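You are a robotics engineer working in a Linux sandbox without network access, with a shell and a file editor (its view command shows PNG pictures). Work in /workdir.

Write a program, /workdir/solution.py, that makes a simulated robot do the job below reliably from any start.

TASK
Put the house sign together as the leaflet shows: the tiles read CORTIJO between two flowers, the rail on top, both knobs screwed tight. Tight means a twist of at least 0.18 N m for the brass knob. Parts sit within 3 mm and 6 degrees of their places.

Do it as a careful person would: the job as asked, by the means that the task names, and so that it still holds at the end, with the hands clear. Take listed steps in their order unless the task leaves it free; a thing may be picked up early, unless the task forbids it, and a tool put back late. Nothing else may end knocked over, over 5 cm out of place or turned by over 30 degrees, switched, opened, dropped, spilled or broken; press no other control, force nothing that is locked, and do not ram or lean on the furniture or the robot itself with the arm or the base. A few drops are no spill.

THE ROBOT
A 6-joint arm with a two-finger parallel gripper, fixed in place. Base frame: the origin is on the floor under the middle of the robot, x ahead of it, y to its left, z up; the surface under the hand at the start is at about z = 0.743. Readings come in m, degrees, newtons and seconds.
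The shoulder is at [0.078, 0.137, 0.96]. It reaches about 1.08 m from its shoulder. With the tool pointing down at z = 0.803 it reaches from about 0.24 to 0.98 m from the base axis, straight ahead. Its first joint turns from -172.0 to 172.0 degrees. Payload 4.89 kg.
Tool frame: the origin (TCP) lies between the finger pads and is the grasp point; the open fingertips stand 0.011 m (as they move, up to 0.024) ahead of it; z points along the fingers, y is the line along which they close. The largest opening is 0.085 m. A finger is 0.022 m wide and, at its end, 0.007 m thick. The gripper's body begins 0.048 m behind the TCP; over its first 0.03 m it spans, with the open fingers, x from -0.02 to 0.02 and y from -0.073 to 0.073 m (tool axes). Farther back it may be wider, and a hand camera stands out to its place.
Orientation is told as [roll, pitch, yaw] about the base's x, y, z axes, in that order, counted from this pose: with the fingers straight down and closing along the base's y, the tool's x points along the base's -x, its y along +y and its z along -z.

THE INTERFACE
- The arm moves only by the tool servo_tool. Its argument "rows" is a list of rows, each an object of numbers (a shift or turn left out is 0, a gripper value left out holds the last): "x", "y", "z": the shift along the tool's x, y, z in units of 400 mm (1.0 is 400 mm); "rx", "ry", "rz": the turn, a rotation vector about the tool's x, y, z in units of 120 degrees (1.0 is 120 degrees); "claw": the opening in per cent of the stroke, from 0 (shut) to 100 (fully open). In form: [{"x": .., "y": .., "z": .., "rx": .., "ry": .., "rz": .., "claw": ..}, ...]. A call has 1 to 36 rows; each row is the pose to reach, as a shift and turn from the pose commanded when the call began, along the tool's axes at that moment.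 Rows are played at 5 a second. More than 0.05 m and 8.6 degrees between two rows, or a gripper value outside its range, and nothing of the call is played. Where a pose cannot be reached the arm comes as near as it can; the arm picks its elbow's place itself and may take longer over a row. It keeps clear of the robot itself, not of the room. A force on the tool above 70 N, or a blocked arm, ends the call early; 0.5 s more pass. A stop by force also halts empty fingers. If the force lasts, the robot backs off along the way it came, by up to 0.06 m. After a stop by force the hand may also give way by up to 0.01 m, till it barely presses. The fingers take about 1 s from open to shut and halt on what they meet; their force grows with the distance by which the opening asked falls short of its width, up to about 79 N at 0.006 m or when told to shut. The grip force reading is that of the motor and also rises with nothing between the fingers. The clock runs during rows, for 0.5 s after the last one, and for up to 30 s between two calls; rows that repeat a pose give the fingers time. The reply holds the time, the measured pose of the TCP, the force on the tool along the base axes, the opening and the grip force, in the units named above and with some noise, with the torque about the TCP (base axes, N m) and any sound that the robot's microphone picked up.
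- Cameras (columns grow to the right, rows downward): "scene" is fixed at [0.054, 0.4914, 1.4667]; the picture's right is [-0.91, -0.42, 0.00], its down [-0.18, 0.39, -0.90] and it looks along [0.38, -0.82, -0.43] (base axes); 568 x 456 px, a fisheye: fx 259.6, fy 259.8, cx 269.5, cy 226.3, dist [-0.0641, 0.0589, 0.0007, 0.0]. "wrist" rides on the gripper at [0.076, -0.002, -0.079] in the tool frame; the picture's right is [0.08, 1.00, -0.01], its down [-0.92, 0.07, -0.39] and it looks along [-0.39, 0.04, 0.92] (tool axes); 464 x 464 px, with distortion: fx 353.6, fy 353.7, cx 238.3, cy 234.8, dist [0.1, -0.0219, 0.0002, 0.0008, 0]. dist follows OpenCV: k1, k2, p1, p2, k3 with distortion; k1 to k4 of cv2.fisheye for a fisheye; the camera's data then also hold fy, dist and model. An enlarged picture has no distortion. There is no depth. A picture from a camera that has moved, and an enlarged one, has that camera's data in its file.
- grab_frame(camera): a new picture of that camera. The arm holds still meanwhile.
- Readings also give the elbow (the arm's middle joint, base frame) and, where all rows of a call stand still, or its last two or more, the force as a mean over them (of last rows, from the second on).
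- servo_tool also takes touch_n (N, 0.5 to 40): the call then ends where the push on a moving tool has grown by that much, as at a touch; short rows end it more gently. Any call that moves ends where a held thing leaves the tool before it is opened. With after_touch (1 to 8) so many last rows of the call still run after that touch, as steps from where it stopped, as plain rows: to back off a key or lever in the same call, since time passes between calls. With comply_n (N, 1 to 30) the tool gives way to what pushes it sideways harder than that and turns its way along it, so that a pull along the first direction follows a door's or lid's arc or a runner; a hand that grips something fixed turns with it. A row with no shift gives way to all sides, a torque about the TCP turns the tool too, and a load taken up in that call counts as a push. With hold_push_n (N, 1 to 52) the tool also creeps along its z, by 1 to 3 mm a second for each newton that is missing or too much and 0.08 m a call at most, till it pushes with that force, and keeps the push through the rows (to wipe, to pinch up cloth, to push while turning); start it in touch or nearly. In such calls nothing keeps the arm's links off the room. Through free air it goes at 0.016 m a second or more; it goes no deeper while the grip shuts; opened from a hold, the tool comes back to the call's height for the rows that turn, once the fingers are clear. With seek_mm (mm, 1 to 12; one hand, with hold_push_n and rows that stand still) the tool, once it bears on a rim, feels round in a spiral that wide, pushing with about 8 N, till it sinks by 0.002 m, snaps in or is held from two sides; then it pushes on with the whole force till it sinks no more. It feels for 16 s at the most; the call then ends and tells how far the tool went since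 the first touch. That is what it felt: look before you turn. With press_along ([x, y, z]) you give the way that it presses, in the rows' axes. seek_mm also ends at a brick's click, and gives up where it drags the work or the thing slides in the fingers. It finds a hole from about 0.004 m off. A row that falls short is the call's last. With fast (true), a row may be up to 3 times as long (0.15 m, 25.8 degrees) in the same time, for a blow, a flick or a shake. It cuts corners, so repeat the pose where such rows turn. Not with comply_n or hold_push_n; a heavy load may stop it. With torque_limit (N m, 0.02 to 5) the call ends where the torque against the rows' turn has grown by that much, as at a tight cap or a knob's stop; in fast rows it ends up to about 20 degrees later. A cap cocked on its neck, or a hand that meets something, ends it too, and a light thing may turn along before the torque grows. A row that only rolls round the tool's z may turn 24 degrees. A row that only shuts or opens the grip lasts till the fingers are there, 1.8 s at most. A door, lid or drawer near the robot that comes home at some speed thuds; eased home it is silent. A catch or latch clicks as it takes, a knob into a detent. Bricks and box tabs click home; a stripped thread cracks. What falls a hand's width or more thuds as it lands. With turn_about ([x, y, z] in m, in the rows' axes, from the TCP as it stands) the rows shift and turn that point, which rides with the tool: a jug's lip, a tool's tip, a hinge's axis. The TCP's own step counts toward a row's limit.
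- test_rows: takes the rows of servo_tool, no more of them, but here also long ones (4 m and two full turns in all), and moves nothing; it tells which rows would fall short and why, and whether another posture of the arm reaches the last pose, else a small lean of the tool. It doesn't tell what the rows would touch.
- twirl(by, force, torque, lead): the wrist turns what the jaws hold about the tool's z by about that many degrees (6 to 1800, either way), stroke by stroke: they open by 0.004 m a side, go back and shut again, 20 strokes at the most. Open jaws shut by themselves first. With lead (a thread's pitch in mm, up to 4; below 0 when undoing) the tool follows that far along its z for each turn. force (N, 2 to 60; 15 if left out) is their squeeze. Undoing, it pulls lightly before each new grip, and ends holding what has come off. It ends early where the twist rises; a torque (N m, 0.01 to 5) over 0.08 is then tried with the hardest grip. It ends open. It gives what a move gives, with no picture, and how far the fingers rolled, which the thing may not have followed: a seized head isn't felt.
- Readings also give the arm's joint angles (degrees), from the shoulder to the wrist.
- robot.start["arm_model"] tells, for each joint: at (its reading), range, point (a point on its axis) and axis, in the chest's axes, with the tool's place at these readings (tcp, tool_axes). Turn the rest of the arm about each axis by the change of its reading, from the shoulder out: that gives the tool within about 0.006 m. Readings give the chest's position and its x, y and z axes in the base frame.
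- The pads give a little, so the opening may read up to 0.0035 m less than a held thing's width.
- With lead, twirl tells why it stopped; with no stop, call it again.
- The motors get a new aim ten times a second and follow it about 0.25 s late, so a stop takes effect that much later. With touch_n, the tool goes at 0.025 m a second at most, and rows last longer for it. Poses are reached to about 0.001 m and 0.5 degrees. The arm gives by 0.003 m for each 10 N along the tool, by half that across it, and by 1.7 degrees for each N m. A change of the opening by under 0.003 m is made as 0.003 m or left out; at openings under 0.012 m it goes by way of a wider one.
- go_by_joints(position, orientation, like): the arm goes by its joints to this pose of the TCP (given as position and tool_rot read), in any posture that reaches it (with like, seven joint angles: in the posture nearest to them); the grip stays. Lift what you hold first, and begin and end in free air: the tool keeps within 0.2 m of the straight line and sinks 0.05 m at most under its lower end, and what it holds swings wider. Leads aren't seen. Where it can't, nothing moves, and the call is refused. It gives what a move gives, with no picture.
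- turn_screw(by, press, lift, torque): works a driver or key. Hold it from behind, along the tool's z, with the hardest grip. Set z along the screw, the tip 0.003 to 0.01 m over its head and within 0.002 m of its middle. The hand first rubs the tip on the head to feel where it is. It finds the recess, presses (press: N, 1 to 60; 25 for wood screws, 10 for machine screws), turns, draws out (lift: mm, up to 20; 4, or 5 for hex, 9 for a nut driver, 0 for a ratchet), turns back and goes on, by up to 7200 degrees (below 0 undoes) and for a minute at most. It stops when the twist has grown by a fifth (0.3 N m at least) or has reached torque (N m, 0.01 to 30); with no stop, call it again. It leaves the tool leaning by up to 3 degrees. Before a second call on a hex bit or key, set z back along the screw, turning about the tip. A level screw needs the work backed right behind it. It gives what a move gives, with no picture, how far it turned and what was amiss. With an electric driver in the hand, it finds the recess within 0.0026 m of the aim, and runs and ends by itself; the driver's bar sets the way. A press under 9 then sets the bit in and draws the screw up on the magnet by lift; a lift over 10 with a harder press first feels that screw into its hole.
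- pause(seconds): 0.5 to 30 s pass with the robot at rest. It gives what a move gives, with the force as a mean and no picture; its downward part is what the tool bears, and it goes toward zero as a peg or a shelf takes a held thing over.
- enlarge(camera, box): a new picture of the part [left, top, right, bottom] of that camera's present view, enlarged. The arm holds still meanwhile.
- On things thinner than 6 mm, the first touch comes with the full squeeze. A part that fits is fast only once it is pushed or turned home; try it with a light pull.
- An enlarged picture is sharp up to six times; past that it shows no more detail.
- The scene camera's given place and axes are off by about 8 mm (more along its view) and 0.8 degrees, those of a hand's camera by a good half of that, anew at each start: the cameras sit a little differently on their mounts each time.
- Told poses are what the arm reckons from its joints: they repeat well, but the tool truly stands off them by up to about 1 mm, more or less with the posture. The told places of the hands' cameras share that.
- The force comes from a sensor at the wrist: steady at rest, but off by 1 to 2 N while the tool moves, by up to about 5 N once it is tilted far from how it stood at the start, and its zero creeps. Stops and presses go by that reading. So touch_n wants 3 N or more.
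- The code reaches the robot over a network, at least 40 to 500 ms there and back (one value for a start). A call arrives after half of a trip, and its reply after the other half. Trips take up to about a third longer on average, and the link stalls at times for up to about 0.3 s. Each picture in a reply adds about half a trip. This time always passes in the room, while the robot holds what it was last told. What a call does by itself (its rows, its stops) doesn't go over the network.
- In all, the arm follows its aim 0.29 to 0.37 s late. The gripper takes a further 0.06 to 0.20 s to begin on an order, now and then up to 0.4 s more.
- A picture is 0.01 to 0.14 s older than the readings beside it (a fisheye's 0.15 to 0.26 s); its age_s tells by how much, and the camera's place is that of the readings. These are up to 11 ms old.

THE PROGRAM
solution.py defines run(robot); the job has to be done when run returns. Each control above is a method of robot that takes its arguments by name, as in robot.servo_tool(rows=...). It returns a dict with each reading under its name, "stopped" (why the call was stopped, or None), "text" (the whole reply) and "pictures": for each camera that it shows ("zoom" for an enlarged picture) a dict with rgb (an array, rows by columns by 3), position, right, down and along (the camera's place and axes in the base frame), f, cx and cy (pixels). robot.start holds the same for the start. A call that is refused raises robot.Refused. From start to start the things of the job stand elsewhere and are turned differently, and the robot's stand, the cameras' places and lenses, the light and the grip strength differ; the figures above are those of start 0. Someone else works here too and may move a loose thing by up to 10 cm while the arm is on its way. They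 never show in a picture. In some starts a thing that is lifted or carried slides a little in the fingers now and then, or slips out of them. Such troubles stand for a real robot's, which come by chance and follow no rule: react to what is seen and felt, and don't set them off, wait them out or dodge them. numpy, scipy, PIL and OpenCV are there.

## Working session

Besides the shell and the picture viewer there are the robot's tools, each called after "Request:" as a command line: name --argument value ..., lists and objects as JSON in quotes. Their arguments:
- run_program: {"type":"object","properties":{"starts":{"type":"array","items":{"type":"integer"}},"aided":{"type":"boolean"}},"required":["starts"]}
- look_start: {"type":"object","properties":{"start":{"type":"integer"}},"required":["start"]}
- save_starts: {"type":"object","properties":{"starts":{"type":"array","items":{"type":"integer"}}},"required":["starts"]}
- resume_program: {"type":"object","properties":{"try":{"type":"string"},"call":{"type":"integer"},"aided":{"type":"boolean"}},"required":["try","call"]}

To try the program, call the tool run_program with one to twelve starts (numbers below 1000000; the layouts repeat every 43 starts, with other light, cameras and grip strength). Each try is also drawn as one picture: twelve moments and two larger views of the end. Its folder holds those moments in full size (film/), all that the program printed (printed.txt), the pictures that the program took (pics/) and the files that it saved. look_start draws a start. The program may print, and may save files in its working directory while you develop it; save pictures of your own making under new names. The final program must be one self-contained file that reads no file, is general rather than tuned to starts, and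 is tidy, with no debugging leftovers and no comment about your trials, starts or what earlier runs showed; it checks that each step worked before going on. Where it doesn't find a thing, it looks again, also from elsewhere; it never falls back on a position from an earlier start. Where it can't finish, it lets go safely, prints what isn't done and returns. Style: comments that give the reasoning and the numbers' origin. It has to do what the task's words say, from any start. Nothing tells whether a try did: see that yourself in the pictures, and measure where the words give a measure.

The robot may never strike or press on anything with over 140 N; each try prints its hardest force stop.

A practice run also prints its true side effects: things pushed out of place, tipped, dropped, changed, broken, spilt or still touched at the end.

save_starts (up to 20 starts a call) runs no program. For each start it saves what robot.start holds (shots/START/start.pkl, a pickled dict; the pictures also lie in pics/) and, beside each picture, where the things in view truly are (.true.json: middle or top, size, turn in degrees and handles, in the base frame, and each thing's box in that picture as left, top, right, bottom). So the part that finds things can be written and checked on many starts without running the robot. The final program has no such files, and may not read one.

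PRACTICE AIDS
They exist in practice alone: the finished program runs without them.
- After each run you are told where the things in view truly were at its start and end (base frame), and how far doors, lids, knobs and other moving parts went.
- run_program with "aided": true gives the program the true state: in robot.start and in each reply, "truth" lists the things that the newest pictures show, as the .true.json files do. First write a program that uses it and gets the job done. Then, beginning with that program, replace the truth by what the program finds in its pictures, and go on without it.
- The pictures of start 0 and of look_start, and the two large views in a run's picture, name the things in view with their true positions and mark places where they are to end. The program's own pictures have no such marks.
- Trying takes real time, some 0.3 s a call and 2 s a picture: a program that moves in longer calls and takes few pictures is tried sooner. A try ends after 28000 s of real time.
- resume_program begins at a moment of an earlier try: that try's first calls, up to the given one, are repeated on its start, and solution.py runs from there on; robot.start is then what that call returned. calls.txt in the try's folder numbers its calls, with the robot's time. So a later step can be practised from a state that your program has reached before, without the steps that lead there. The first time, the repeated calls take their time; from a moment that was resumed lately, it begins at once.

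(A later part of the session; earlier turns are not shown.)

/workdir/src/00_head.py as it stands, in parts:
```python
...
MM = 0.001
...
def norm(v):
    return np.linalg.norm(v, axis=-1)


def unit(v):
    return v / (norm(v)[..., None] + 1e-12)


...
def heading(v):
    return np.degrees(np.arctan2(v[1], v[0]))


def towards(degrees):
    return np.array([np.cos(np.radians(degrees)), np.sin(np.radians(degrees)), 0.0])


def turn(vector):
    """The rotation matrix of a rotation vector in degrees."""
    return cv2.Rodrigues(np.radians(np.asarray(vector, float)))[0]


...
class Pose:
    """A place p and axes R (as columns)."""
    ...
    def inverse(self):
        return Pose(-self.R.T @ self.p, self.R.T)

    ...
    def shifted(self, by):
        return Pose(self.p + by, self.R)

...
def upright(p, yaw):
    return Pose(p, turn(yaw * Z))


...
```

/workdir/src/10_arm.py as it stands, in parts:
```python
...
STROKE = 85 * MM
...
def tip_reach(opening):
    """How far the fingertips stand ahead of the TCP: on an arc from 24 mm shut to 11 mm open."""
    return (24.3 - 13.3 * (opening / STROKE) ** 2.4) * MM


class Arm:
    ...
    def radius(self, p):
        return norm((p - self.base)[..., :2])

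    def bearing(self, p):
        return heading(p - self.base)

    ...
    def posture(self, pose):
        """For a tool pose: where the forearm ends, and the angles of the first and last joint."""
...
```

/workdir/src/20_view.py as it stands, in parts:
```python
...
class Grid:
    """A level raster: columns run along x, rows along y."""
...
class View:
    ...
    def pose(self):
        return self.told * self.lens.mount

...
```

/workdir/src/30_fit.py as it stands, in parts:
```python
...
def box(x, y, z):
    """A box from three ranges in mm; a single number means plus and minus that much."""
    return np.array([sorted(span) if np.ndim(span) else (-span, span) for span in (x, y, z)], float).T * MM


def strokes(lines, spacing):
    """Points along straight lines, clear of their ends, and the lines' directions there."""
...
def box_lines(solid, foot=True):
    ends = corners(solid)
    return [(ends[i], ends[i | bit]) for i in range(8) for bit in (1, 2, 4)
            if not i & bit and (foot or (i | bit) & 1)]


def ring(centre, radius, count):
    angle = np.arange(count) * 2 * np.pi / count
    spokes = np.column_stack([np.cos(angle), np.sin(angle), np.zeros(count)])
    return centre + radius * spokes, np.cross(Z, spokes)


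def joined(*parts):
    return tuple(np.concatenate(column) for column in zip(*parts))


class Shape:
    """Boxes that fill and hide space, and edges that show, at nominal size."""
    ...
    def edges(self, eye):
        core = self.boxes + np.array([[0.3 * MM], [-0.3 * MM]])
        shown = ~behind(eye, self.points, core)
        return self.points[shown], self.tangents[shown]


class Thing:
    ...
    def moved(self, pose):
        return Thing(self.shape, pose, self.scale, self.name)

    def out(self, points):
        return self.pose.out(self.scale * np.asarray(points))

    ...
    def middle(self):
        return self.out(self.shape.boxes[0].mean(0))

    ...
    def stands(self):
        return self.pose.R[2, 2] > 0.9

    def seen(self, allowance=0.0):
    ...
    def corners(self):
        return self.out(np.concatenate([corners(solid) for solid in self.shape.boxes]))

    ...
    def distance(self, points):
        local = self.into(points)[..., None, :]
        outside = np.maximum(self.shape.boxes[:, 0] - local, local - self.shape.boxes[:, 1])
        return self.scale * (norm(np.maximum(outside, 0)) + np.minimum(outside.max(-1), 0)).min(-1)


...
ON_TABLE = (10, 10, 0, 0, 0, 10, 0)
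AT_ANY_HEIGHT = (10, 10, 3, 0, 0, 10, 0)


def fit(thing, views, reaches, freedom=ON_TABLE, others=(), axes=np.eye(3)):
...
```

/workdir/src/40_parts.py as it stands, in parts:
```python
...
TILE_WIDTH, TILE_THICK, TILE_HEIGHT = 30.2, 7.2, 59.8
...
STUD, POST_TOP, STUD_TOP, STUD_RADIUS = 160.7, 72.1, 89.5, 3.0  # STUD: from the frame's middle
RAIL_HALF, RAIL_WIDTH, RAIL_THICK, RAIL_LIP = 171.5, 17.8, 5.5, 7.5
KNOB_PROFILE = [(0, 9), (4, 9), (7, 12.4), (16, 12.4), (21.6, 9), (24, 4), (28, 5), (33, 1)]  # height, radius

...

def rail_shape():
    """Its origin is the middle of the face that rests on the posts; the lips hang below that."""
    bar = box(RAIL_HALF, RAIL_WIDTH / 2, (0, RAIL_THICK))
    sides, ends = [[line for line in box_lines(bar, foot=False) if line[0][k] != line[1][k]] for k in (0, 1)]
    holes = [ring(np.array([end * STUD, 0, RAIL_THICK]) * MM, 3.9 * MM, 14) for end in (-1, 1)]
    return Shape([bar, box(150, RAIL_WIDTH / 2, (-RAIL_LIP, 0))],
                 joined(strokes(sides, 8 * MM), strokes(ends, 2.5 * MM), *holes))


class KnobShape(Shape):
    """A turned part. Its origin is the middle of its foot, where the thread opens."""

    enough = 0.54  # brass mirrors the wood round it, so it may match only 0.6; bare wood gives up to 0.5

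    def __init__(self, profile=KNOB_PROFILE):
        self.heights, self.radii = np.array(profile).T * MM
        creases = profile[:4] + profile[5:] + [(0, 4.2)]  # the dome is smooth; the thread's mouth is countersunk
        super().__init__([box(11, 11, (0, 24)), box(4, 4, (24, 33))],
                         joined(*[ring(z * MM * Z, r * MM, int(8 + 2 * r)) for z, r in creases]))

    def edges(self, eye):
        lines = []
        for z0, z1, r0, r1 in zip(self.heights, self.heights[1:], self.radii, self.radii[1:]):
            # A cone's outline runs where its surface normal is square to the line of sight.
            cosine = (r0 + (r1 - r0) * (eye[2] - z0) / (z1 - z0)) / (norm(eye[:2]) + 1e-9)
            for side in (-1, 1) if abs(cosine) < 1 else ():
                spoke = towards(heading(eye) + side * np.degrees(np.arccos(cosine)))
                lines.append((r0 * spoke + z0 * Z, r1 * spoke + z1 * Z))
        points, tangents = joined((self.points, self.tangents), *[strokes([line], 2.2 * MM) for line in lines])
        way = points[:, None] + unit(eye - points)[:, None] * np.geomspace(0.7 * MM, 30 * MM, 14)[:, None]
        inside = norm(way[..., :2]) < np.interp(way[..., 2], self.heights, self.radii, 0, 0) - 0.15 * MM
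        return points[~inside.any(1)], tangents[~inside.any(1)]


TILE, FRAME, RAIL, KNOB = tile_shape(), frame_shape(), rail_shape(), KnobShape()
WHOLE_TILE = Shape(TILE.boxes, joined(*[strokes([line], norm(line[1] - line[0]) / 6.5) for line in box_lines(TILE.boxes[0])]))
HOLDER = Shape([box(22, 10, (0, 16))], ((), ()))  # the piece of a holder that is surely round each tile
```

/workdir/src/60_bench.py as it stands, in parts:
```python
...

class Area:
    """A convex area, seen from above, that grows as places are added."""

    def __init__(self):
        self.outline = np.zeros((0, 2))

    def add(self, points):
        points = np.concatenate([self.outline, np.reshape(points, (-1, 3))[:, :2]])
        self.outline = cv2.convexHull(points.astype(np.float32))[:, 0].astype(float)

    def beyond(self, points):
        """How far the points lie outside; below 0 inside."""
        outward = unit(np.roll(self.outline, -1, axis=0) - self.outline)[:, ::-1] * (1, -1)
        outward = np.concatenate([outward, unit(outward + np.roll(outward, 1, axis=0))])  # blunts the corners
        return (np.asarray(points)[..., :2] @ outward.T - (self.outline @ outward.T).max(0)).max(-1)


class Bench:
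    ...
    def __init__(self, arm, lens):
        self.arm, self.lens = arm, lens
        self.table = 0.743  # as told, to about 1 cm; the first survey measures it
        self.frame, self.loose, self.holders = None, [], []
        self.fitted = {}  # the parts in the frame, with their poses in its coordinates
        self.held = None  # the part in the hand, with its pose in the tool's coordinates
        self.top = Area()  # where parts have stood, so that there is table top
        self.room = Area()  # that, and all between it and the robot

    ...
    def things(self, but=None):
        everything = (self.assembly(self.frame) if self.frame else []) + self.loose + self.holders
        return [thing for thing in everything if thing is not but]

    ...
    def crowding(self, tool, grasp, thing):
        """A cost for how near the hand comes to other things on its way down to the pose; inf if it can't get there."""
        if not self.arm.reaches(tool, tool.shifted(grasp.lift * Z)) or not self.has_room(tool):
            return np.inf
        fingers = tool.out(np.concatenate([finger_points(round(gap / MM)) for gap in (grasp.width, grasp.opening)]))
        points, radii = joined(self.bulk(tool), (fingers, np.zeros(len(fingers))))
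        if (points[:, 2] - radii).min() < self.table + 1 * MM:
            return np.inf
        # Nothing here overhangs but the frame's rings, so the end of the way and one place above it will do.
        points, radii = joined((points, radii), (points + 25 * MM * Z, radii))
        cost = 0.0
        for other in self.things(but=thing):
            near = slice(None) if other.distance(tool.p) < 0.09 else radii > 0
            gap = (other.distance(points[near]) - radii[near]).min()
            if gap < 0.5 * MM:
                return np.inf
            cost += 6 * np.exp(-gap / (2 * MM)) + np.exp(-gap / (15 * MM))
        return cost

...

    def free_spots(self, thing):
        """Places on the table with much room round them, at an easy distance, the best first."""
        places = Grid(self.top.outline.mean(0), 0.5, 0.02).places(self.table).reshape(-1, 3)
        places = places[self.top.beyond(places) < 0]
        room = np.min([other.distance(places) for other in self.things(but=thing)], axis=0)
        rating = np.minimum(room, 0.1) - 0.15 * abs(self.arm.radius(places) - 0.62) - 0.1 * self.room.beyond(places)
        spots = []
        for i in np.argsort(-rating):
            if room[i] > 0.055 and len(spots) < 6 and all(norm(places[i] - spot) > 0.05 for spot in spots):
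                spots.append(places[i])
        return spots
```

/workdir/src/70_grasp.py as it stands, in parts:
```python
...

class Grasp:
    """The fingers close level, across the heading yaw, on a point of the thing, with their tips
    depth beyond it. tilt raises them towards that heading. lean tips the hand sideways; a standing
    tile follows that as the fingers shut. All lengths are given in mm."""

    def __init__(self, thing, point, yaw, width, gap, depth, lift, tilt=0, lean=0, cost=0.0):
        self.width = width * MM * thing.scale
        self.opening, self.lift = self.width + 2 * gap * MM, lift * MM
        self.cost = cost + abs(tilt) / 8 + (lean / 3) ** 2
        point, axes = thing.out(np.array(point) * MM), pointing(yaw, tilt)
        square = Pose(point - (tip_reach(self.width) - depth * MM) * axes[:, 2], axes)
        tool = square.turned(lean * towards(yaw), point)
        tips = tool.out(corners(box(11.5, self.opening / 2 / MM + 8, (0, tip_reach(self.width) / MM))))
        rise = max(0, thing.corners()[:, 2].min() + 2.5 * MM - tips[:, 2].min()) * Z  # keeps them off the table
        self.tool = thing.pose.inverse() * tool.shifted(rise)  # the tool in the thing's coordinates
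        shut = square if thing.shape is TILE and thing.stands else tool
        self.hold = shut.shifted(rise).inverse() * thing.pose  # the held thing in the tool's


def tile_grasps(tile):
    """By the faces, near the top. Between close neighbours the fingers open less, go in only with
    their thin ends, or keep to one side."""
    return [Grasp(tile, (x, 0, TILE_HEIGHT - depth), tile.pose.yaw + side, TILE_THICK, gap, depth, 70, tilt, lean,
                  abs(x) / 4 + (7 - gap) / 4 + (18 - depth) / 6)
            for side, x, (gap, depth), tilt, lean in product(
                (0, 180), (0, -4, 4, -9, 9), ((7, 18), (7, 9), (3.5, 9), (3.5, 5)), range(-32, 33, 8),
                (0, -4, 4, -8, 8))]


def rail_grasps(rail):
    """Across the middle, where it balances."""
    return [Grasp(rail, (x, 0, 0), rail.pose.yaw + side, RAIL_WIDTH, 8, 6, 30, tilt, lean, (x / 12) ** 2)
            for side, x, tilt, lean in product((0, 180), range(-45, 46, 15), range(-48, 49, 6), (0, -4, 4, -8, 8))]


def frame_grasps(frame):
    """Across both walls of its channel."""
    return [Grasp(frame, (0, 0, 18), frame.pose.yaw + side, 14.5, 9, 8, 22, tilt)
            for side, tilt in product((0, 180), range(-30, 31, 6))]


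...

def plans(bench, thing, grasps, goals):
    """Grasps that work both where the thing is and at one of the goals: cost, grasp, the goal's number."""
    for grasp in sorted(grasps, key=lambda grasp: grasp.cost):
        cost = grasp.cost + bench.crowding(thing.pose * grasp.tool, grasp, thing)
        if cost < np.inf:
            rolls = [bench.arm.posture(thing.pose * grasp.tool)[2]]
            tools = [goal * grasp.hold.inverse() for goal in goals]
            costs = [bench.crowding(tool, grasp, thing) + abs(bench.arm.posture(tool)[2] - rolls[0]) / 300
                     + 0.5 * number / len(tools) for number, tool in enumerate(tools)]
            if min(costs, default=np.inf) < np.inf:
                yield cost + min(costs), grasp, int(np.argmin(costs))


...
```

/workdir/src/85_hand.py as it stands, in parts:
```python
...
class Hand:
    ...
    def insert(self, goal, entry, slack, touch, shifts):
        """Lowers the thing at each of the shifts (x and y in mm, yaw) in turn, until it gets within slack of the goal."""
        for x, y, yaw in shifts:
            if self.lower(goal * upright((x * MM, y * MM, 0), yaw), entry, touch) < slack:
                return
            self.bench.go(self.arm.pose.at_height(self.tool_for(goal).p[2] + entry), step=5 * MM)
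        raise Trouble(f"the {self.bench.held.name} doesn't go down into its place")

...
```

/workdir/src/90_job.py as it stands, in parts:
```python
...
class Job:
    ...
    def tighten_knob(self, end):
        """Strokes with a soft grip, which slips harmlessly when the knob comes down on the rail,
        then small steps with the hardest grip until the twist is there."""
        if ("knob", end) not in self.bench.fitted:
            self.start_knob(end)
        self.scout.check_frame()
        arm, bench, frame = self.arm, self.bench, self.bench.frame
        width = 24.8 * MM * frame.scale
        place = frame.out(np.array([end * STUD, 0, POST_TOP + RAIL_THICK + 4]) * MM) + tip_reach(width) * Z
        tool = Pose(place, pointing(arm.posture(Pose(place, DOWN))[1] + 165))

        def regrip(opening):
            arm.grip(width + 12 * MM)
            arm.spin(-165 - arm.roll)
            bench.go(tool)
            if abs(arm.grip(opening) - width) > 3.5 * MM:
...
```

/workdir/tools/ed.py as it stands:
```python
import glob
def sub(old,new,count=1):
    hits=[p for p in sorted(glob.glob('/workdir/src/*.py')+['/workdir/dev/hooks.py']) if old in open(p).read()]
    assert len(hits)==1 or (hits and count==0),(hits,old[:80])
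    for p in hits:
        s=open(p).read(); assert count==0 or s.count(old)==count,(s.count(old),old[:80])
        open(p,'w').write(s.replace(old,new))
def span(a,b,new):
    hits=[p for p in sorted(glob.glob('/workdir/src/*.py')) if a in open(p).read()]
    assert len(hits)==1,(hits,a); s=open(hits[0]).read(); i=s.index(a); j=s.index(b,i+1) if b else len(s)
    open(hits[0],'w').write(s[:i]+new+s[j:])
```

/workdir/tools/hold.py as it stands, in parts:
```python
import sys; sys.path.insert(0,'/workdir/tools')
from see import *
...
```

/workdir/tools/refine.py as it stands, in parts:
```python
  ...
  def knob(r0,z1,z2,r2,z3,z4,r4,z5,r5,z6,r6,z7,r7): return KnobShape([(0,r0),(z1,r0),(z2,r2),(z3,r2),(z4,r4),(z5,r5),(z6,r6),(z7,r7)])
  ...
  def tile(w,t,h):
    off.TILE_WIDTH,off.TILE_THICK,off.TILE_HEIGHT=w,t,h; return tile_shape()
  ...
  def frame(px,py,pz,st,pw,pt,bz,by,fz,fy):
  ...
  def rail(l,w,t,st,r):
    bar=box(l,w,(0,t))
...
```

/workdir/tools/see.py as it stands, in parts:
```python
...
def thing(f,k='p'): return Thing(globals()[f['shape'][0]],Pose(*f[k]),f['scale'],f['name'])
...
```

View /tmp/a.png

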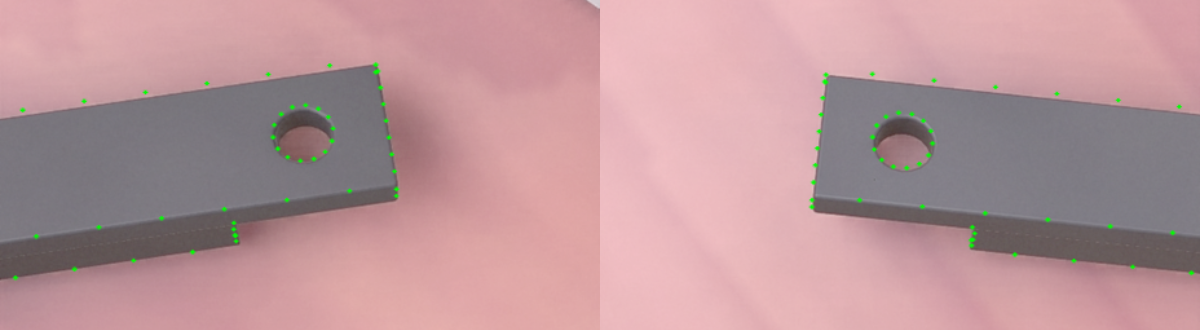

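```bash
cd /workdir && cp -r src /tmp/src_ctx4a && python - <<'E'
import sys; sys.path.insert(0,'/workdir/tools')
from ed import *
# ---------------- shapes
span('def rail_shape():','class KnobShape','''def rail_shape():
    """Its origin is the middle of the face that rests on the posts; the lips hang below that."""
    bar = box(RAIL_HALF, RAIL_WIDTH / 2, (0, RAIL_THICK))
    lips = [box(150, (side * 4.2, side * RAIL_WIDTH / 2), (-RAIL_LIP, 1)) for side in (-1, 1)]
    tabs = [box((end * 150, end * RAIL_HALF), RAIL_WIDTH / 2, (0, 1)) for end in (-1, 1)]
    lines = (box_lines(bar, foot=False) + [line for lip in lips for line in box_lines(lip) if line[0][2] < 0]
             + [line for tab in tabs for line in box_lines(tab) if line[1][2] == 0])
    holes = [ring(np.array([end * STUD, 0, z]) * MM, 3.9 * MM, 14) for end in (-1, 1) for z in (0, RAIL_THICK)]
    return Shape([bar, *lips],
                 joined(*[strokes([(a, b)], 8 * MM if norm(b - a) > 0.1 else 2.5 * MM) for a, b in lines], *holes))


''')
sub('''        super().__init__([box(11, 11, (0, 24)), box(4, 4, (24, 33))],''','''        super().__init__([box(10, 10, (0, 24)), box(12.4, 5, (7, 16)), box(5, 12.4, (7, 16)), box(4, 4, (24, 33))],''')
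span('WHOLE_TILE = Shape(',None,'''WHOLE_TILE = Shape(TILE.boxes, joined(*[strokes([(a, b)], norm(b - a) / 6.5) for a, b in box_lines(TILE.boxes[0])]))
HOLDER = Shape([box(24, 13, (0, 16)), box(24, 28, (0, 5.5))], ((), ()))  # the piece of a holder round one tile
BUMP = Shape([box(8, 3, (-10, 0))], ((), ()))  # something unseen that a fingertip has met
ON_SIDE = turn(90 * Y)  # the axes of a part that lies with its top end towards x
''')
sub('''        return self.pose.R[2, 2] > 0.9
''','''        return self.pose.R[2, 2] > np.cos(np.radians(4))

    def resting(self, axes, spot):
        """The pose with these axes that has its middle over the spot, and its lowest corner at that height."""
        turned = self.moved(Pose(R=axes))
        return Pose(spot - np.append(turned.middle[:2], turned.corners()[:, 2].min()), axes)
''')
sub('''AT_ANY_HEIGHT = (10, 10, 3, 0, 0, 10, 0)
''','''AT_ANY_HEIGHT = (10, 10, 3, 0, 0, 10, 0)
ANYHOW = (8, 8, 8, 15, 15, 10, 0)
''')
# ---------------- bench
sub('''self.frame, self.loose, self.holders = None, [], []
''','''self.frame, self.loose = None, []
        self.clutter = []  # holders and the like, whose places are only inferred
''')
sub('self.loose + self.holders','self.loose + self.clutter')
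sub('''class Area:''','''def way_out(across):
    """The steepest way up that passes between fingers which close along this line."""
    return unit(Z - across[2] * across)


class Area:''')
sub('''(points + 25 * MM * Z, radii))''','''(points + 25 * MM * way_out(tool.R[:, 1]), radii))''')
sub('''            if gap < 0.5 * MM:
                return np.inf
            cost += 6 * np.exp(-gap / (2 * MM)) + np.exp(-gap / (15 * MM))''','''            if gap < 0.5 * MM and other not in self.clutter:
                return np.inf
            cost += 6 * np.exp(-gap / (2 * MM)) + np.exp(-gap / (15 * MM))''')
span('    def free_spots(self, thing):',None,'''    def free_places(self, thing):
        """Level poses on the table with much room round them, at an easy distance, the best first."""
        long = thing.shape is RAIL
        spots = Grid(self.top.outline.mean(0), 0.5, 0.02).places(self.table).reshape(-1, 3)
        places = [upright(spot, yaw) for spot in spots[self.top.beyond(spots) < 0]
                  for yaw in range(0, 180, 15 if long else 180)]
        line = np.outer(np.linspace(-RAIL_HALF, RAIL_HALF, 15) * MM if long else [0], X)
        points = np.array([place.out(line) for place in places])
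        room = np.min([other.distance(points).min(1) for other in self.things(but=thing)], axis=0)
        outside = self.room.beyond(points).max(1)
        rating = np.minimum(room, 0.1) - 0.15 * abs(self.arm.radius(points.mean(1)) - 0.62) - 0.1 * outside
        best = []
        for i in np.argsort(-rating):
            if (room[i] > (0.025 if long else 0.055) and outside[i] < 0 and len(best) < (24 if long else 6)
                    and all(norm(points[i] - points[j]).max() > 0.05 for j in best)):
                best.append(i)
        return [places[i] for i in best]
''')
# ---------------- grasps
span('class Grasp:','def plans(','''class Grasp:
    """The fingers close along the line across on a point of the thing, with their tips depth beyond it. They
    point down, but for a tilt round that line. lean tips the hand sideways; a standing tile follows that as the
    fingers shut, other things are held by their edges. All lengths are given in mm."""

    def __init__(self, thing, point, across, width, gap, depth, lift, tilt=0, lean=0, cost=0.0):
        self.width = width * MM * thing.scale
        self.opening, self.lift = min(STROKE, self.width + 2 * gap * MM), lift * MM
        self.cost = cost + abs(tilt) / 8 + (lean / 3) ** 2
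        point, up = thing.out(np.array(point) * MM), way_out(across)
        axes = turn(-tilt * across) @ np.column_stack([np.cross(up, across), across, -up])
        square = Pose(point - (tip_reach(self.width) - depth * MM) * axes[:, 2], axes)
        tool = square.turned(lean * np.cross(across, up), point)
        tips = tool.out(corners(box(11.5, self.opening / 2 / MM + 8, (0, tip_reach(self.width) / MM))))
        rise = max(0, thing.corners()[:, 2].min() + 2 * MM - tips[:, 2].min()) * up / up[2]  # keeps them off the table
        shut = square if thing.shape is TILE and thing.stands else tool
        self.tool = thing.pose.inverse() * tool.shifted(rise)  # the tool in the thing's coordinates
        self.hold = shut.shifted(rise).inverse() * thing.pose  # the held thing in the tool's


def tile_grasps(tile):
    """By the faces. Between close neighbours the fingers open less, go in only with their thin ends,
    or keep to one side."""
    return [Grasp(tile, (x, 0, TILE_HEIGHT - depth), side * tile.pose.R[:, 1], TILE_THICK, gap, 0, 70, tilt, lean,
                  abs(x) / 4 + (7 - gap) / 4 + (24 - depth) / 8)
            for side, x, (gap, depth), tilt, lean in product(
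                (1, -1), (0, -4, 4, -9, 9), ((7, 24), (7, 17), (3.5, 17), (3.5, 10)), range(-32, 33, 8),
                (0, -4, 4, -8, 8))]


def rail_grasps(rail):
    """Across the middle, where it balances."""
    return [Grasp(rail, (x, 0, 0), side * rail.pose.R[:, 1], RAIL_WIDTH, gap, 6, 30, tilt, lean,
                  (x / 12) ** 2 + (8 - gap) / 2)
            for side, x, gap, tilt, lean in product(
                (1, -1), range(-60, 61, 15), (8, 3), range(-48, 49, 6), (0, -4, 4, -8, 8))]


def frame_grasps(frame):
    """Across both walls of its channel."""
    return [Grasp(frame, (0, 0, 18), side * frame.pose.R[:, 1], 14.5, 9, 8, 25, tilt)
            for side, tilt in product((1, -1), range(-30, 31, 6))]


def knob_grasps(knob, tilts=(0,)):
    """By the band, from any side. The knob is round, so in the hand it is the same from all of them."""
    grasps = []
    for yaw, gap, tilt in product(range(0, 360, 15), (9, 4), tilts):
        across = knob.pose.R @ towards(yaw + 90)
        grasps.append(Grasp(knob, (0, 0, 11.5), across, KNOB_WIDTH, gap, 8.5, 45, tilt, cost=(9 - gap) / 4))
        grasps[-1].hold = grasps[-1].hold * upright((0, 0, 0), yaw)
    return grasps


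def fitting_grasps(thing):
    """The grasps from which the thing can go straight into the sign."""
    if thing.shape is RAIL:
        return rail_grasps(thing) if thing.pose.R[2, 2] > 0.65 else []
    return (tile_grasps if thing.shape is TILE else knob_grasps)(thing) if thing.stands else []


def fallen_grasps(thing):
    """A tile or knob that doesn't stand is taken across any of its widths that lies nearly level."""
    if thing.shape is KNOB:
        height, widths = 15.5, [(thing.pose.R[:, 1], KNOB_WIDTH)]
    else:
        height, widths = TILE_HEIGHT / 2, zip(thing.pose.R.T, (TILE_WIDTH, TILE_THICK, TILE_HEIGHT))
    return [Grasp(thing, (0, 0, height), side * across, width, gap, 5.5, 45, tilt, cost=(9 - gap) / 4)
            for (across, width), side, gap, tilt in product(widths, (1, -1), (9, 4), range(-40, 41, 10))
            if abs(across[2]) < 0.6]


def detours(bench, thing):
    """Moves on the table that make a thing easier to fit, the most helpful first: grasps, and goals for them."""
    places = bench.free_places(thing)
    if thing.shape is RAIL:
        # It tips from its side onto its lips at 43 degrees, and from its back onto its side at 62. Over the
        # table the hand can't lean that far, so it takes hold leaning the other way.
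        roll = 90 * round(heading(thing.pose.R[2, :0:-1]) / 90)
        axis, width, lean = (2, RAIL_THICK + RAIL_LIP, 22) if abs(roll) == 90 else (1, RAIL_WIDTH, 16)
        for by, lean in [(lean + 46, lean)] * bool(roll) + [(0, 0)]:
            yield ([Grasp(thing, (x, 0, -1), side * thing.pose.R[:, axis], width + lean / 10, 4, -2, 30, tilt,
                          way * lean, (x / 12) ** 2)
                    for side, way, x, tilt in product((1, -1), (1, -1), range(-45, 46, 15), range(-30, 31, 10))],
                   [thing.resting(place.R @ turn(yaw * Z) @ turn((roll - np.sign(roll) * by) * X),
                                  place.p + by / 9 * MM * Z) for place in places for yaw in (0, 180)])
        return
    standing = [place * upright((0, 0, 0), yaw) for place in places for yaw in range(0, 360, 30)]
    if thing.stands:
        yield tile_grasps(thing) if thing.shape is TILE else knob_grasps(thing, range(-24, 25, 8)), standing
        return
    yield fallen_grasps(thing), standing
    # With its top end towards the robot, the hand has the most room to lean over that end.
    yield fallen_grasps(thing), [
        thing.resting(turn((bench.arm.bearing(place.p) + 180) * Z) @ ON_SIDE @ turn(roll * Z), place.p)
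        for place in places for roll in range(0, 360, 90)]


''')
sub('''KNOB_PROFILE =''','''KNOB_WIDTH = 24.8
KNOB_PROFILE =''')
sub('width = 24.8 * MM * frame.scale','width = KNOB_WIDTH * MM * frame.scale')
span('''            rolls = [bench.arm.posture''','''            if min(costs, default''','''            roll = bench.arm.posture(thing.pose * grasp.tool)[2]
            tools = [goal * grasp.hold.inverse() for goal in goals]
            costs = [bench.crowding(tool, grasp, thing) + abs(bench.arm.posture(tool)[2] - roll) / 300
                     + 8 * (1 + tool.R[2, 2]) + 0.5 * number / len(tools) for number, tool in enumerate(tools)]
''')
E
grep -n "depth" /tmp/src_ctx4a/70_grasp.py | head
```

```text
6:    depth beyond it. tilt raises them towards that heading. lean tips the hand sideways; a standing
9:    def __init__(self, thing, point, yaw, width, gap, depth, lift, tilt=0, lean=0, cost=0.0):
14:        square = Pose(point - (tip_reach(self.width) - depth * MM) * axes[:, 2], axes)
26:    return [Grasp(tile, (x, 0, TILE_HEIGHT - depth), tile.pose.yaw + side, TILE_THICK, gap, depth, 70, tilt, lean,
27:                  abs(x) / 4 + (7 - gap) / 4 + (18 - depth) / 6)
28:            for side, x, (gap, depth), tilt, lean in product(
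```

```bash
cd /workdir && wc -l src/*.py dev/*.py tools/* && cat src/00_head.py src/10_arm.py src/20_view.py
```

```text
    102 src/00_head.py
    148 src/10_arm.py
    163 src/20_view.py
    191 src/30_fit.py
     90 src/35_calib.py
     78 src/40_parts.py
    105 src/50_find.py
     83 src/55_read.py
    143 src/60_bench.py
    139 src/70_grasp.py
    253 src/80_scout.py
    150 src/85_hand.py
    268 src/90_job.py
     40 dev/collect.py
     44 dev/exp1.py
     17 dev/exp2.py
     28 dev/exp3.py
     34 dev/exp4.py
     47 dev/exp5.py
     26 dev/exp6.py
     25 dev/exp7.py
     86 dev/hooks.py
      8 dev/probe.py
      2 tools/M008.pkl
     54 tools/cal0.py
     30 tools/cover.py
     11 tools/ed.py
   7633 tools/faces.pkl
     16 tools/hold.py
     23 tools/lay.py
      2 tools/log.sh
     12 tools/mont.py
     45 tools/off.py
     45 tools/plantest.py
     64 tools/refine.py
     18 tools/see.py
      9 tools/tab.py
     15 tools/tab2.py
     29 tools/tri0.py
      5 tools/v.py
      1 tools/x1.npy
     63 tools/xlib.py
  10345 total
"""Puts the house sign together: nine tiles, the top rail, two brass knobs."""
from collections import Counter
from functools import lru_cache, partial
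from itertools import islice, product

import cv2
import numpy as np
from scipy import ndimage
from scipy.optimize import least_squares
from scipy.spatial.transform import Rotation

MM = 0.001
X, Y, Z = np.eye(3)
DOWN = np.diag([-1.0, 1.0, -1.0])  # the tool's axes at roll = pitch = yaw = 0


class Trouble(Exception):
    """A step did not work; the text says what was seen or felt."""


# ---------------------------------------------------------------- geometry

def norm(v):
    return np.linalg.norm(v, axis=-1)


def unit(v):
    return v / (norm(v)[..., None] + 1e-12)


def wrap(degrees):
    return (degrees + 180.0) % 360.0 - 180.0


def heading(v):
    return np.degrees(np.arctan2(v[1], v[0]))


def towards(degrees):
    return np.array([np.cos(np.radians(degrees)), np.sin(np.radians(degrees)), 0.0])


def turn(vector):
    """The rotation matrix of a rotation vector in degrees."""
    return cv2.Rodrigues(np.radians(np.asarray(vector, float)))[0]


def turn_of(matrix):
    return Rotation.from_matrix(matrix).as_rotvec(degrees=True)


def swing(a, b):
    """The shortest rotation vector that takes direction a to direction b."""
    axis = np.cross(a, b)
    return unit(axis) * np.degrees(np.arctan2(norm(axis), a @ b))


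class Pose:
    """A place p and axes R (as columns)."""

    def __init__(self, p=(0, 0, 0), R=np.eye(3)):
        self.p, self.R = np.array(p, float), np.array(R, float)

    def __mul__(self, other):
        return Pose(self.p + self.R @ other.p, self.R @ other.R)

    def inverse(self):
        return Pose(-self.R.T @ self.p, self.R.T)

    def out(self, points):
        """From this pose's own coordinates to those that it is given in."""
        return np.asarray(points, float) @ self.R.T + self.p

    def into(self, points):
        return (np.asarray(points, float) - self.p) @ self.R

    def shifted(self, by):
        return Pose(self.p + by, self.R)

    def at_height(self, z):
        return self.shifted((z - self.p[2]) * Z)

    def turned(self, vector, about=None):
        about = self.p if about is None else about
        return Pose(about + turn(vector) @ (self.p - about), turn(vector) @ self.R)

    def angle_to(self, other):
        return norm(turn_of(self.R.T @ other.R))

    @property
    def yaw(self):
        return heading(self.R[:, 0])


def upright(p, yaw):
    return Pose(p, turn(yaw * Z))


def pointing(yaw, pitch=0.0):
    """Tool axes with the fingers down, then raised by pitch towards the heading yaw."""
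    return turn(yaw * Z) @ turn(-pitch * Y) @ DOWN


# ---------------------------------------------------------------- the arm

STROKE = 85 * MM
ROWS_PER_CALL = 36
ROW_SHIFT, ROW_TURN = 0.4, 120.0  # the units of servo_tool
FREE_STEP, FREE_TURN = 0.045, 7.5  # per row, just inside the limits of 0.05 m and 8.6 degrees


def tip_reach(opening):
    """How far the fingertips stand ahead of the TCP: on an arc from 24 mm shut to 11 mm open."""
    return (24.3 - 13.3 * (opening / STROKE) ** 2.4) * MM


class Arm:
    """Moves in the base frame. Every move is reckoned from the measured pose, so errors don't add up."""

    def __init__(self, robot):
        self.robot = robot
        self.note(robot.start)
        model = robot.start["arm_model"]
        point, axis = np.array(model["point"]), np.array(model["axis"])
        self.base = np.array(robot.start["chest position"]) + point[0]
        self.side = (point[5] - point[0]) @ axis[1]  # the wrist's offset from the arm's plane
        self.stretch = sum(norm(np.cross(point[b] - point[a], axis[1])) for a, b in ((1, 3), (3, 4)))
        self.knuckle = abs((point[6] - point[5]) @ axis[5])
        self.hand = (np.array(model["tcp"]) - point[5]) @ axis[6]
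        self.roll_limit = model["range"][6][1]

    def note(self, reply):
        self.reply = reply
        axes = Rotation.from_euler("xyz", reply["tool_rot"], degrees=True).as_matrix() @ DOWN
        self.pose = Pose(reply["position"], axes)
        self.opening = reply["gripper_width"]
        self.force = np.array(reply.get("mean force", reply["contact_force"]))
        self.torque = np.array(reply["torque"])
        self.roll = reply["joint angles"][6]
        return reply

    def radius(self, p):
        return norm((p - self.base)[..., :2])

    def bearing(self, p):
        return heading(p - self.base)

    def around(self, radius, bearing, z):
        return np.append((self.base + radius * towards(bearing))[:2], z)

    def wrist(self, pose):
        return pose.out(-self.hand * Z)

    def posture(self, pose):
        """For a tool pose: where the forearm ends, and the angles of the first and last joint."""
        wrist = self.wrist(pose)
        first = self.bearing(wrist) - np.degrees(np.arcsin(min(1.0, self.side / self.radius(wrist))))
        across = towards(first + 90)
        link = unit(np.cross(pose.R[:, 2], across))
        last = heading([-link @ pose.R[:, 0], link @ pose.R[:, 1]])
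        return wrist - self.knuckle * link - self.side * across, first, last

    def overreach(self, pose):
        """Above 0 if the pose is too far away; 6 mm are kept in hand for corrections."""
        return norm(self.posture(pose)[0] - self.base) - self.stretch + 6 * MM

    def reaches(self, *poses):
        for pose in poses:
            wrist = self.wrist(pose)
            nearest = 0.45 if self.bearing(wrist) > 50 else 0.33  # on the left the elbow meets the camera's mast
            if self.radius(wrist) < nearest or self.overreach(pose) > 0 or abs(self.posture(pose)[2]) > self.roll_limit - 5:
                return False
        return True

    def drawn_in(self, pose, radius=2.0):
        """The pose, brought towards the base until it is within reach and the wrist within the radius."""
        inward = -towards(self.bearing(self.wrist(pose)))
        pose = pose.shifted(max(0, self.radius(self.wrist(pose)) - radius) * inward)
        return pose.shifted(1.15 * max(0, self.overreach(pose)) * inward)  # the arm slopes by up to 30 degrees

    def between(self, a, b, step, degrees):
        """Poses from a to b. Seen from above the wrist goes straight, and the hand spins
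        the way round that its last joint allows, so that what it holds stays level."""
        leans, yaws = [], []
        for pose in (a, b):
            _, first, last = self.posture(pose)
            lean = swing(-Z, pose.R[:, 2])
            yaw = heading(-turn(-lean) @ pose.R[:, 0])
            leans.append(turn(-yaw * Z) @ lean)
            yaws.append(first - last + wrap(yaw - first + last))
        way = max(norm(b.p - a.p), norm(self.wrist(b) - self.wrist(a)))
        count = int(np.ceil(max(way / step, np.hypot(yaws[1] - yaws[0], norm(leans[1] - leans[0])) / degrees, 1)))
        while True:
            path = []
            for t in np.arange(1, count + 1) / count:
                yaw, lean, wrist, z = [(1 - t) * u + t * v for u, v in
                                       (yaws, leans, map(self.wrist, (a, b)), (a.p[2], b.p[2]))]
                axes = turn(yaw * Z) @ turn(lean) @ DOWN
                path.append(Pose(wrist + self.hand * axes[:, 2], axes).at_height(z))
            if all(p.angle_to(q) < FREE_TURN + 0.2 and norm(q.p - p.p) < FREE_STEP + MM
                   for p, q in zip([a] + path, path)):
                return path
            count += 1

    def play(self, path, opening=None, **options):
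        """Sends poses as rows. Tells whether all of them ran."""
        while path:
            rows = []
            for pose in path[:ROWS_PER_CALL]:
                # The arm follows in steps of 1 mm and 0.5 degrees along the base axes. Asking
                # for whole steps leaves half a step of error at the most.
                shift = np.rint((pose.p - self.pose.p) / MM) * MM
                twist = np.rint(turn_of(pose.R @ self.pose.R.T) / 0.5) * 0.5
                values = [*(shift @ self.pose.R / ROW_SHIFT), *(twist @ self.pose.R / ROW_TURN)]
                rows.append(dict(zip(("x", "y", "z", "rx", "ry", "rz"), map(float, values))))
            if opening is not None:
                rows[0]["claw"] = float(100 * opening / STROKE)
            reply = self.note(self.robot.servo_tool(rows=rows, **options))
            if reply["stopped"] or "out of reach" in reply["text"]:
                return False
            path = path[ROWS_PER_CALL:]
            if path:
                path = self.between(self.pose, path[0], FREE_STEP + 0.003, FREE_TURN) + path[1:]
        return True

    def move(self, *stations, step=FREE_STEP, degrees=FREE_TURN, opening=None, rest=0, **options):
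        """Straight lines through the stations. It dwells at the corners, which the lag would cut."""
        path, last = [], self.pose
        for station in stations:
            path += path[-1:] + self.between(last, station, step, degrees)
            last = station
        return self.play(path + path[-1:] * rest, opening, **options)

    def spin(self, by, rate=23.0, lead=0.0, **options):
        """Rolls the hand round its own axis, rate degrees a row, advancing by lead for each turn.
        Tells whether it got all the way."""
        count = int(np.clip(np.ceil(abs(by) / rate), 1, ROWS_PER_CALL))
        rows = [{"rz": float(angle / ROW_TURN), "z": float(lead * angle / 360 / ROW_SHIFT)}
                for angle in by * np.arange(1, count + 1) / count]
        return not self.note(self.robot.servo_tool(rows=rows, **options))["stopped"]

    def grip(self, opening):
        self.play([self.pose], opening)
        return self.opening

    def feel(self):
        """The steady force on the tool."""
        self.note(self.robot.pause(seconds=0.5))
        return self.force


# ---------------------------------------------------------------- pictures

def blur(image, sigma):
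    return cv2.GaussianBlur(image, (0, 0), sigma)


def sample(image, pixels):
    """The image's values at an array of (column, row) places."""
    flat = np.asarray(pixels, np.float32).reshape(-1, 2)
    padded = np.concatenate([flat, np.zeros((1000 - len(flat) % 1000, 2), np.float32)]).reshape(-1, 1000, 2)
    values = cv2.remap(image, padded, None, cv2.INTER_LINEAR, borderMode=cv2.BORDER_REPLICATE)
    return values.reshape((-1,) + image.shape[2:])[:len(flat)].reshape(pixels.shape[:-1] + image.shape[2:])


def behind(eye, points, boxes):
    """Which points are hidden from the eye by boxes, each a pair of its low and high corner."""
    way = points - eye
    way = np.where(abs(way) < 1e-9, 1e-9, way)
    hidden = np.zeros(points.shape[:-1], bool)
    for low, high in boxes:
        a, b = (low - eye) / way, (high - eye) / way
        enter, leave = np.minimum(a, b).max(-1), np.maximum(a, b).min(-1)
        hidden |= (enter < leave) & (enter < 1) & (leave > 0)
    return hidden


def corners(box):
    return np.array([[box[i][0], box[j][1], box[k][2]] for i in (0, 1) for j in (0, 1) for k in (0, 1)])


def finger_boxes(opening):
    """In tool axes: each pad, and the links behind it, which spread out towards the gripper's body."""
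    half, tip = opening / 2, tip_reach(opening)
    right = np.array([[[-11.5 * MM, half, tip - 38 * MM], [11.5 * MM, half + 8 * MM, tip + 0.5 * MM]],
                      [[-14 * MM, half + 4 * MM, tip - 60 * MM], [14 * MM, half + 16 * MM, tip - 12 * MM]],
                      [[-20 * MM, half + 3 * MM, tip - 62 * MM], [20 * MM, half + 34 * MM, tip - 36 * MM]]])
    return np.concatenate([right, np.sort(right * [1, -1, 1], axis=1)])


class Grid:
    """A level raster: columns run along x, rows along y."""

    def __init__(self, centre, half, cell):
        self.cell, self.count = cell, int(2 * half / cell) + 1
        self.origin = np.asarray(centre[:2], float) - cell * (self.count // 2)

    def place(self, column, row, z):
        column, row, z = np.broadcast_arrays(column, row, z)
        return np.stack([self.origin[0] + column * self.cell, self.origin[1] + row * self.cell, z], -1)

    def places(self, z):
        return self.place(*np.meshgrid(np.arange(self.count), np.arange(self.count)), z)

    def cells(self, points):
        return (np.asarray(points)[..., :2] - self.origin) / self.cell


class View:
    """An undistorted picture of the wrist camera. lens.mount corrects the camera's told pose."""

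    def __init__(self, picture, lens, tool, opening):
        self.picture, self.lens, self.tool, self.opening = picture, lens, tool, opening
        self.rgb, self.smoothed = picture["rgb"].astype(np.float32), {}
        self.size = self.rgb.shape[1::-1]
        self.f, self.centre = picture["f"], np.array([picture["cx"], picture["cy"]])
        self.told = told_pose(picture)
        self.clear = np.ones(self.rgb.shape[:2], np.uint8)  # 0 where the fingers are in the way
        for box in finger_boxes(opening):
            self.cover(tool.out(corners(box + np.array([[-lens.doubt], [lens.doubt]]))))

    @property
    def pose(self):
        return self.told * self.lens.mount

    def repainted(self, rgb):
        """The same view with other pixels, and with the fingers not masked."""
        view = View({**self.picture, "rgb": rgb}, self.lens, self.tool, self.opening)
        view.clear[:] = 1
        return view

    def smooth(self, sigma):
        sigma = max(0.7, round(0.6 * sigma))
        if sigma not in self.smoothed:
            self.smoothed[sigma] = blur(self.rgb, sigma)
        return self.smoothed[sigma]

    def cover(self, points):
        outline = cv2.convexHull(np.clip(self.project(points), -2e4, 2e4).astype(np.int32))
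        cv2.fillConvexPoly(self.clear, outline, 0)

    def project(self, points):
        local = self.pose.into(points)
        return self.f * local[..., :2] / np.maximum(local[..., 2:], 0.01) + self.centre

    def rays(self, pixels):
        flat = (np.asarray(pixels, float) - self.centre) / self.f
        return np.concatenate([flat, np.ones_like(flat[..., :1])], -1) @ self.pose.R.T

    def on_level(self, pixels, z):
        rays, eye = self.rays(pixels), self.pose.p
        return eye + rays * (z - eye[2]) / rays[..., 2:]

    def shows(self, pixels, margin=3):
        inside = ((pixels > margin) & (pixels < np.array(self.size) - 1 - margin)).all(-1)
        return inside & (sample(self.clear, pixels) > 0)

    def flatten(self, image, grid, z):
        """The image as it would lie on the grid at height z, and where it is valid."""
        pose = self.pose
        lens = np.array([[self.f, 0, self.centre[0]], [0, self.f, self.centre[1]], [0, 0, 1]])
        warp = lens @ pose.R.T @ np.column_stack([grid.cell * X, grid.cell * Y, grid.place(0, 0, z) - pose.p])
        shape = (grid.count, grid.count)
        flat = cv2.warpPerspective(image, warp, shape, flags=cv2.INTER_LINEAR | cv2.WARP_INVERSE_MAP,
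                                   borderMode=cv2.BORDER_REPLICATE)
        clear = cv2.erode(self.clear, np.ones((5, 5)), borderValue=0)
        valid = cv2.warpPerspective(clear, warp, shape, flags=cv2.INTER_NEAREST | cv2.WARP_INVERSE_MAP)
        index = np.arange(grid.count)
        return flat, (valid > 0) & (warp[2, 0] * index + warp[2, 1] * index[:, None] + warp[2, 2] > 0)


def told_pose(picture):
    axes = np.column_stack([picture["right"], picture["down"], picture["along"]])
    return Pose(picture["position"], Rotation.from_matrix(axes).as_matrix())


class Lens:
    """The wrist camera."""

    def __init__(self, arm):
        self.arm = arm
        picture = arm.robot.grab_frame(camera="wrist")["pictures"]["wrist"]
        self.f, self.centre = picture["f"], np.array([picture["cx"], picture["cy"]])
        self.size = np.array(picture["rgb"].shape[1::-1])
        self.bracket = arm.pose.inverse() * told_pose(picture)
        self.mount = Pose()
        self.doubt = 7 * MM  # how far off the fingers may appear; the told place is about 5 mm out

    def at(self, tool):
        return tool * self.bracket * self.mount

    def pixels(self, tool, points):
        local = self.at(tool).into(points)
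        return self.f * local[..., :2] / np.maximum(local[..., 2:], 0.01) + self.centre

    def look(self, points=None, margin=8 * MM):
        """A picture enlarged to the points with a margin round them, or the whole view."""
        low, high = np.zeros(2), self.size
        if points is not None:
            points = np.reshape(points, (-1, 3))
            pixels = np.clip(self.pixels(self.arm.pose, points), 0, self.size)
            distance = norm(points.mean(0) - self.at(self.arm.pose).p)
            half = np.ptp(pixels, axis=0).max() / 2 + self.f * margin / distance
            half = np.clip(half, self.size.min() / 12, self.size.min() / 2)  # sharp up to six times
            middle = np.clip((pixels.min(0) + pixels.max(0)) / 2, half, self.size - half)
            low, high = middle - half, middle + half
        reply = self.arm.robot.enlarge(camera="wrist", box=[int(round(v)) for v in (*low, *high)])
        return View(reply["pictures"]["zoom"], self, self.arm.pose, self.arm.opening)

    def aimed(self, point, axes, distance, row=-0.15):
        """The tool pose with these axes that has the point a little above the picture's middle."""
        return Pose(point - axes @ self.at(Pose()).out(distance * unit(np.array([0, row, 1.0]))), axes)
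```

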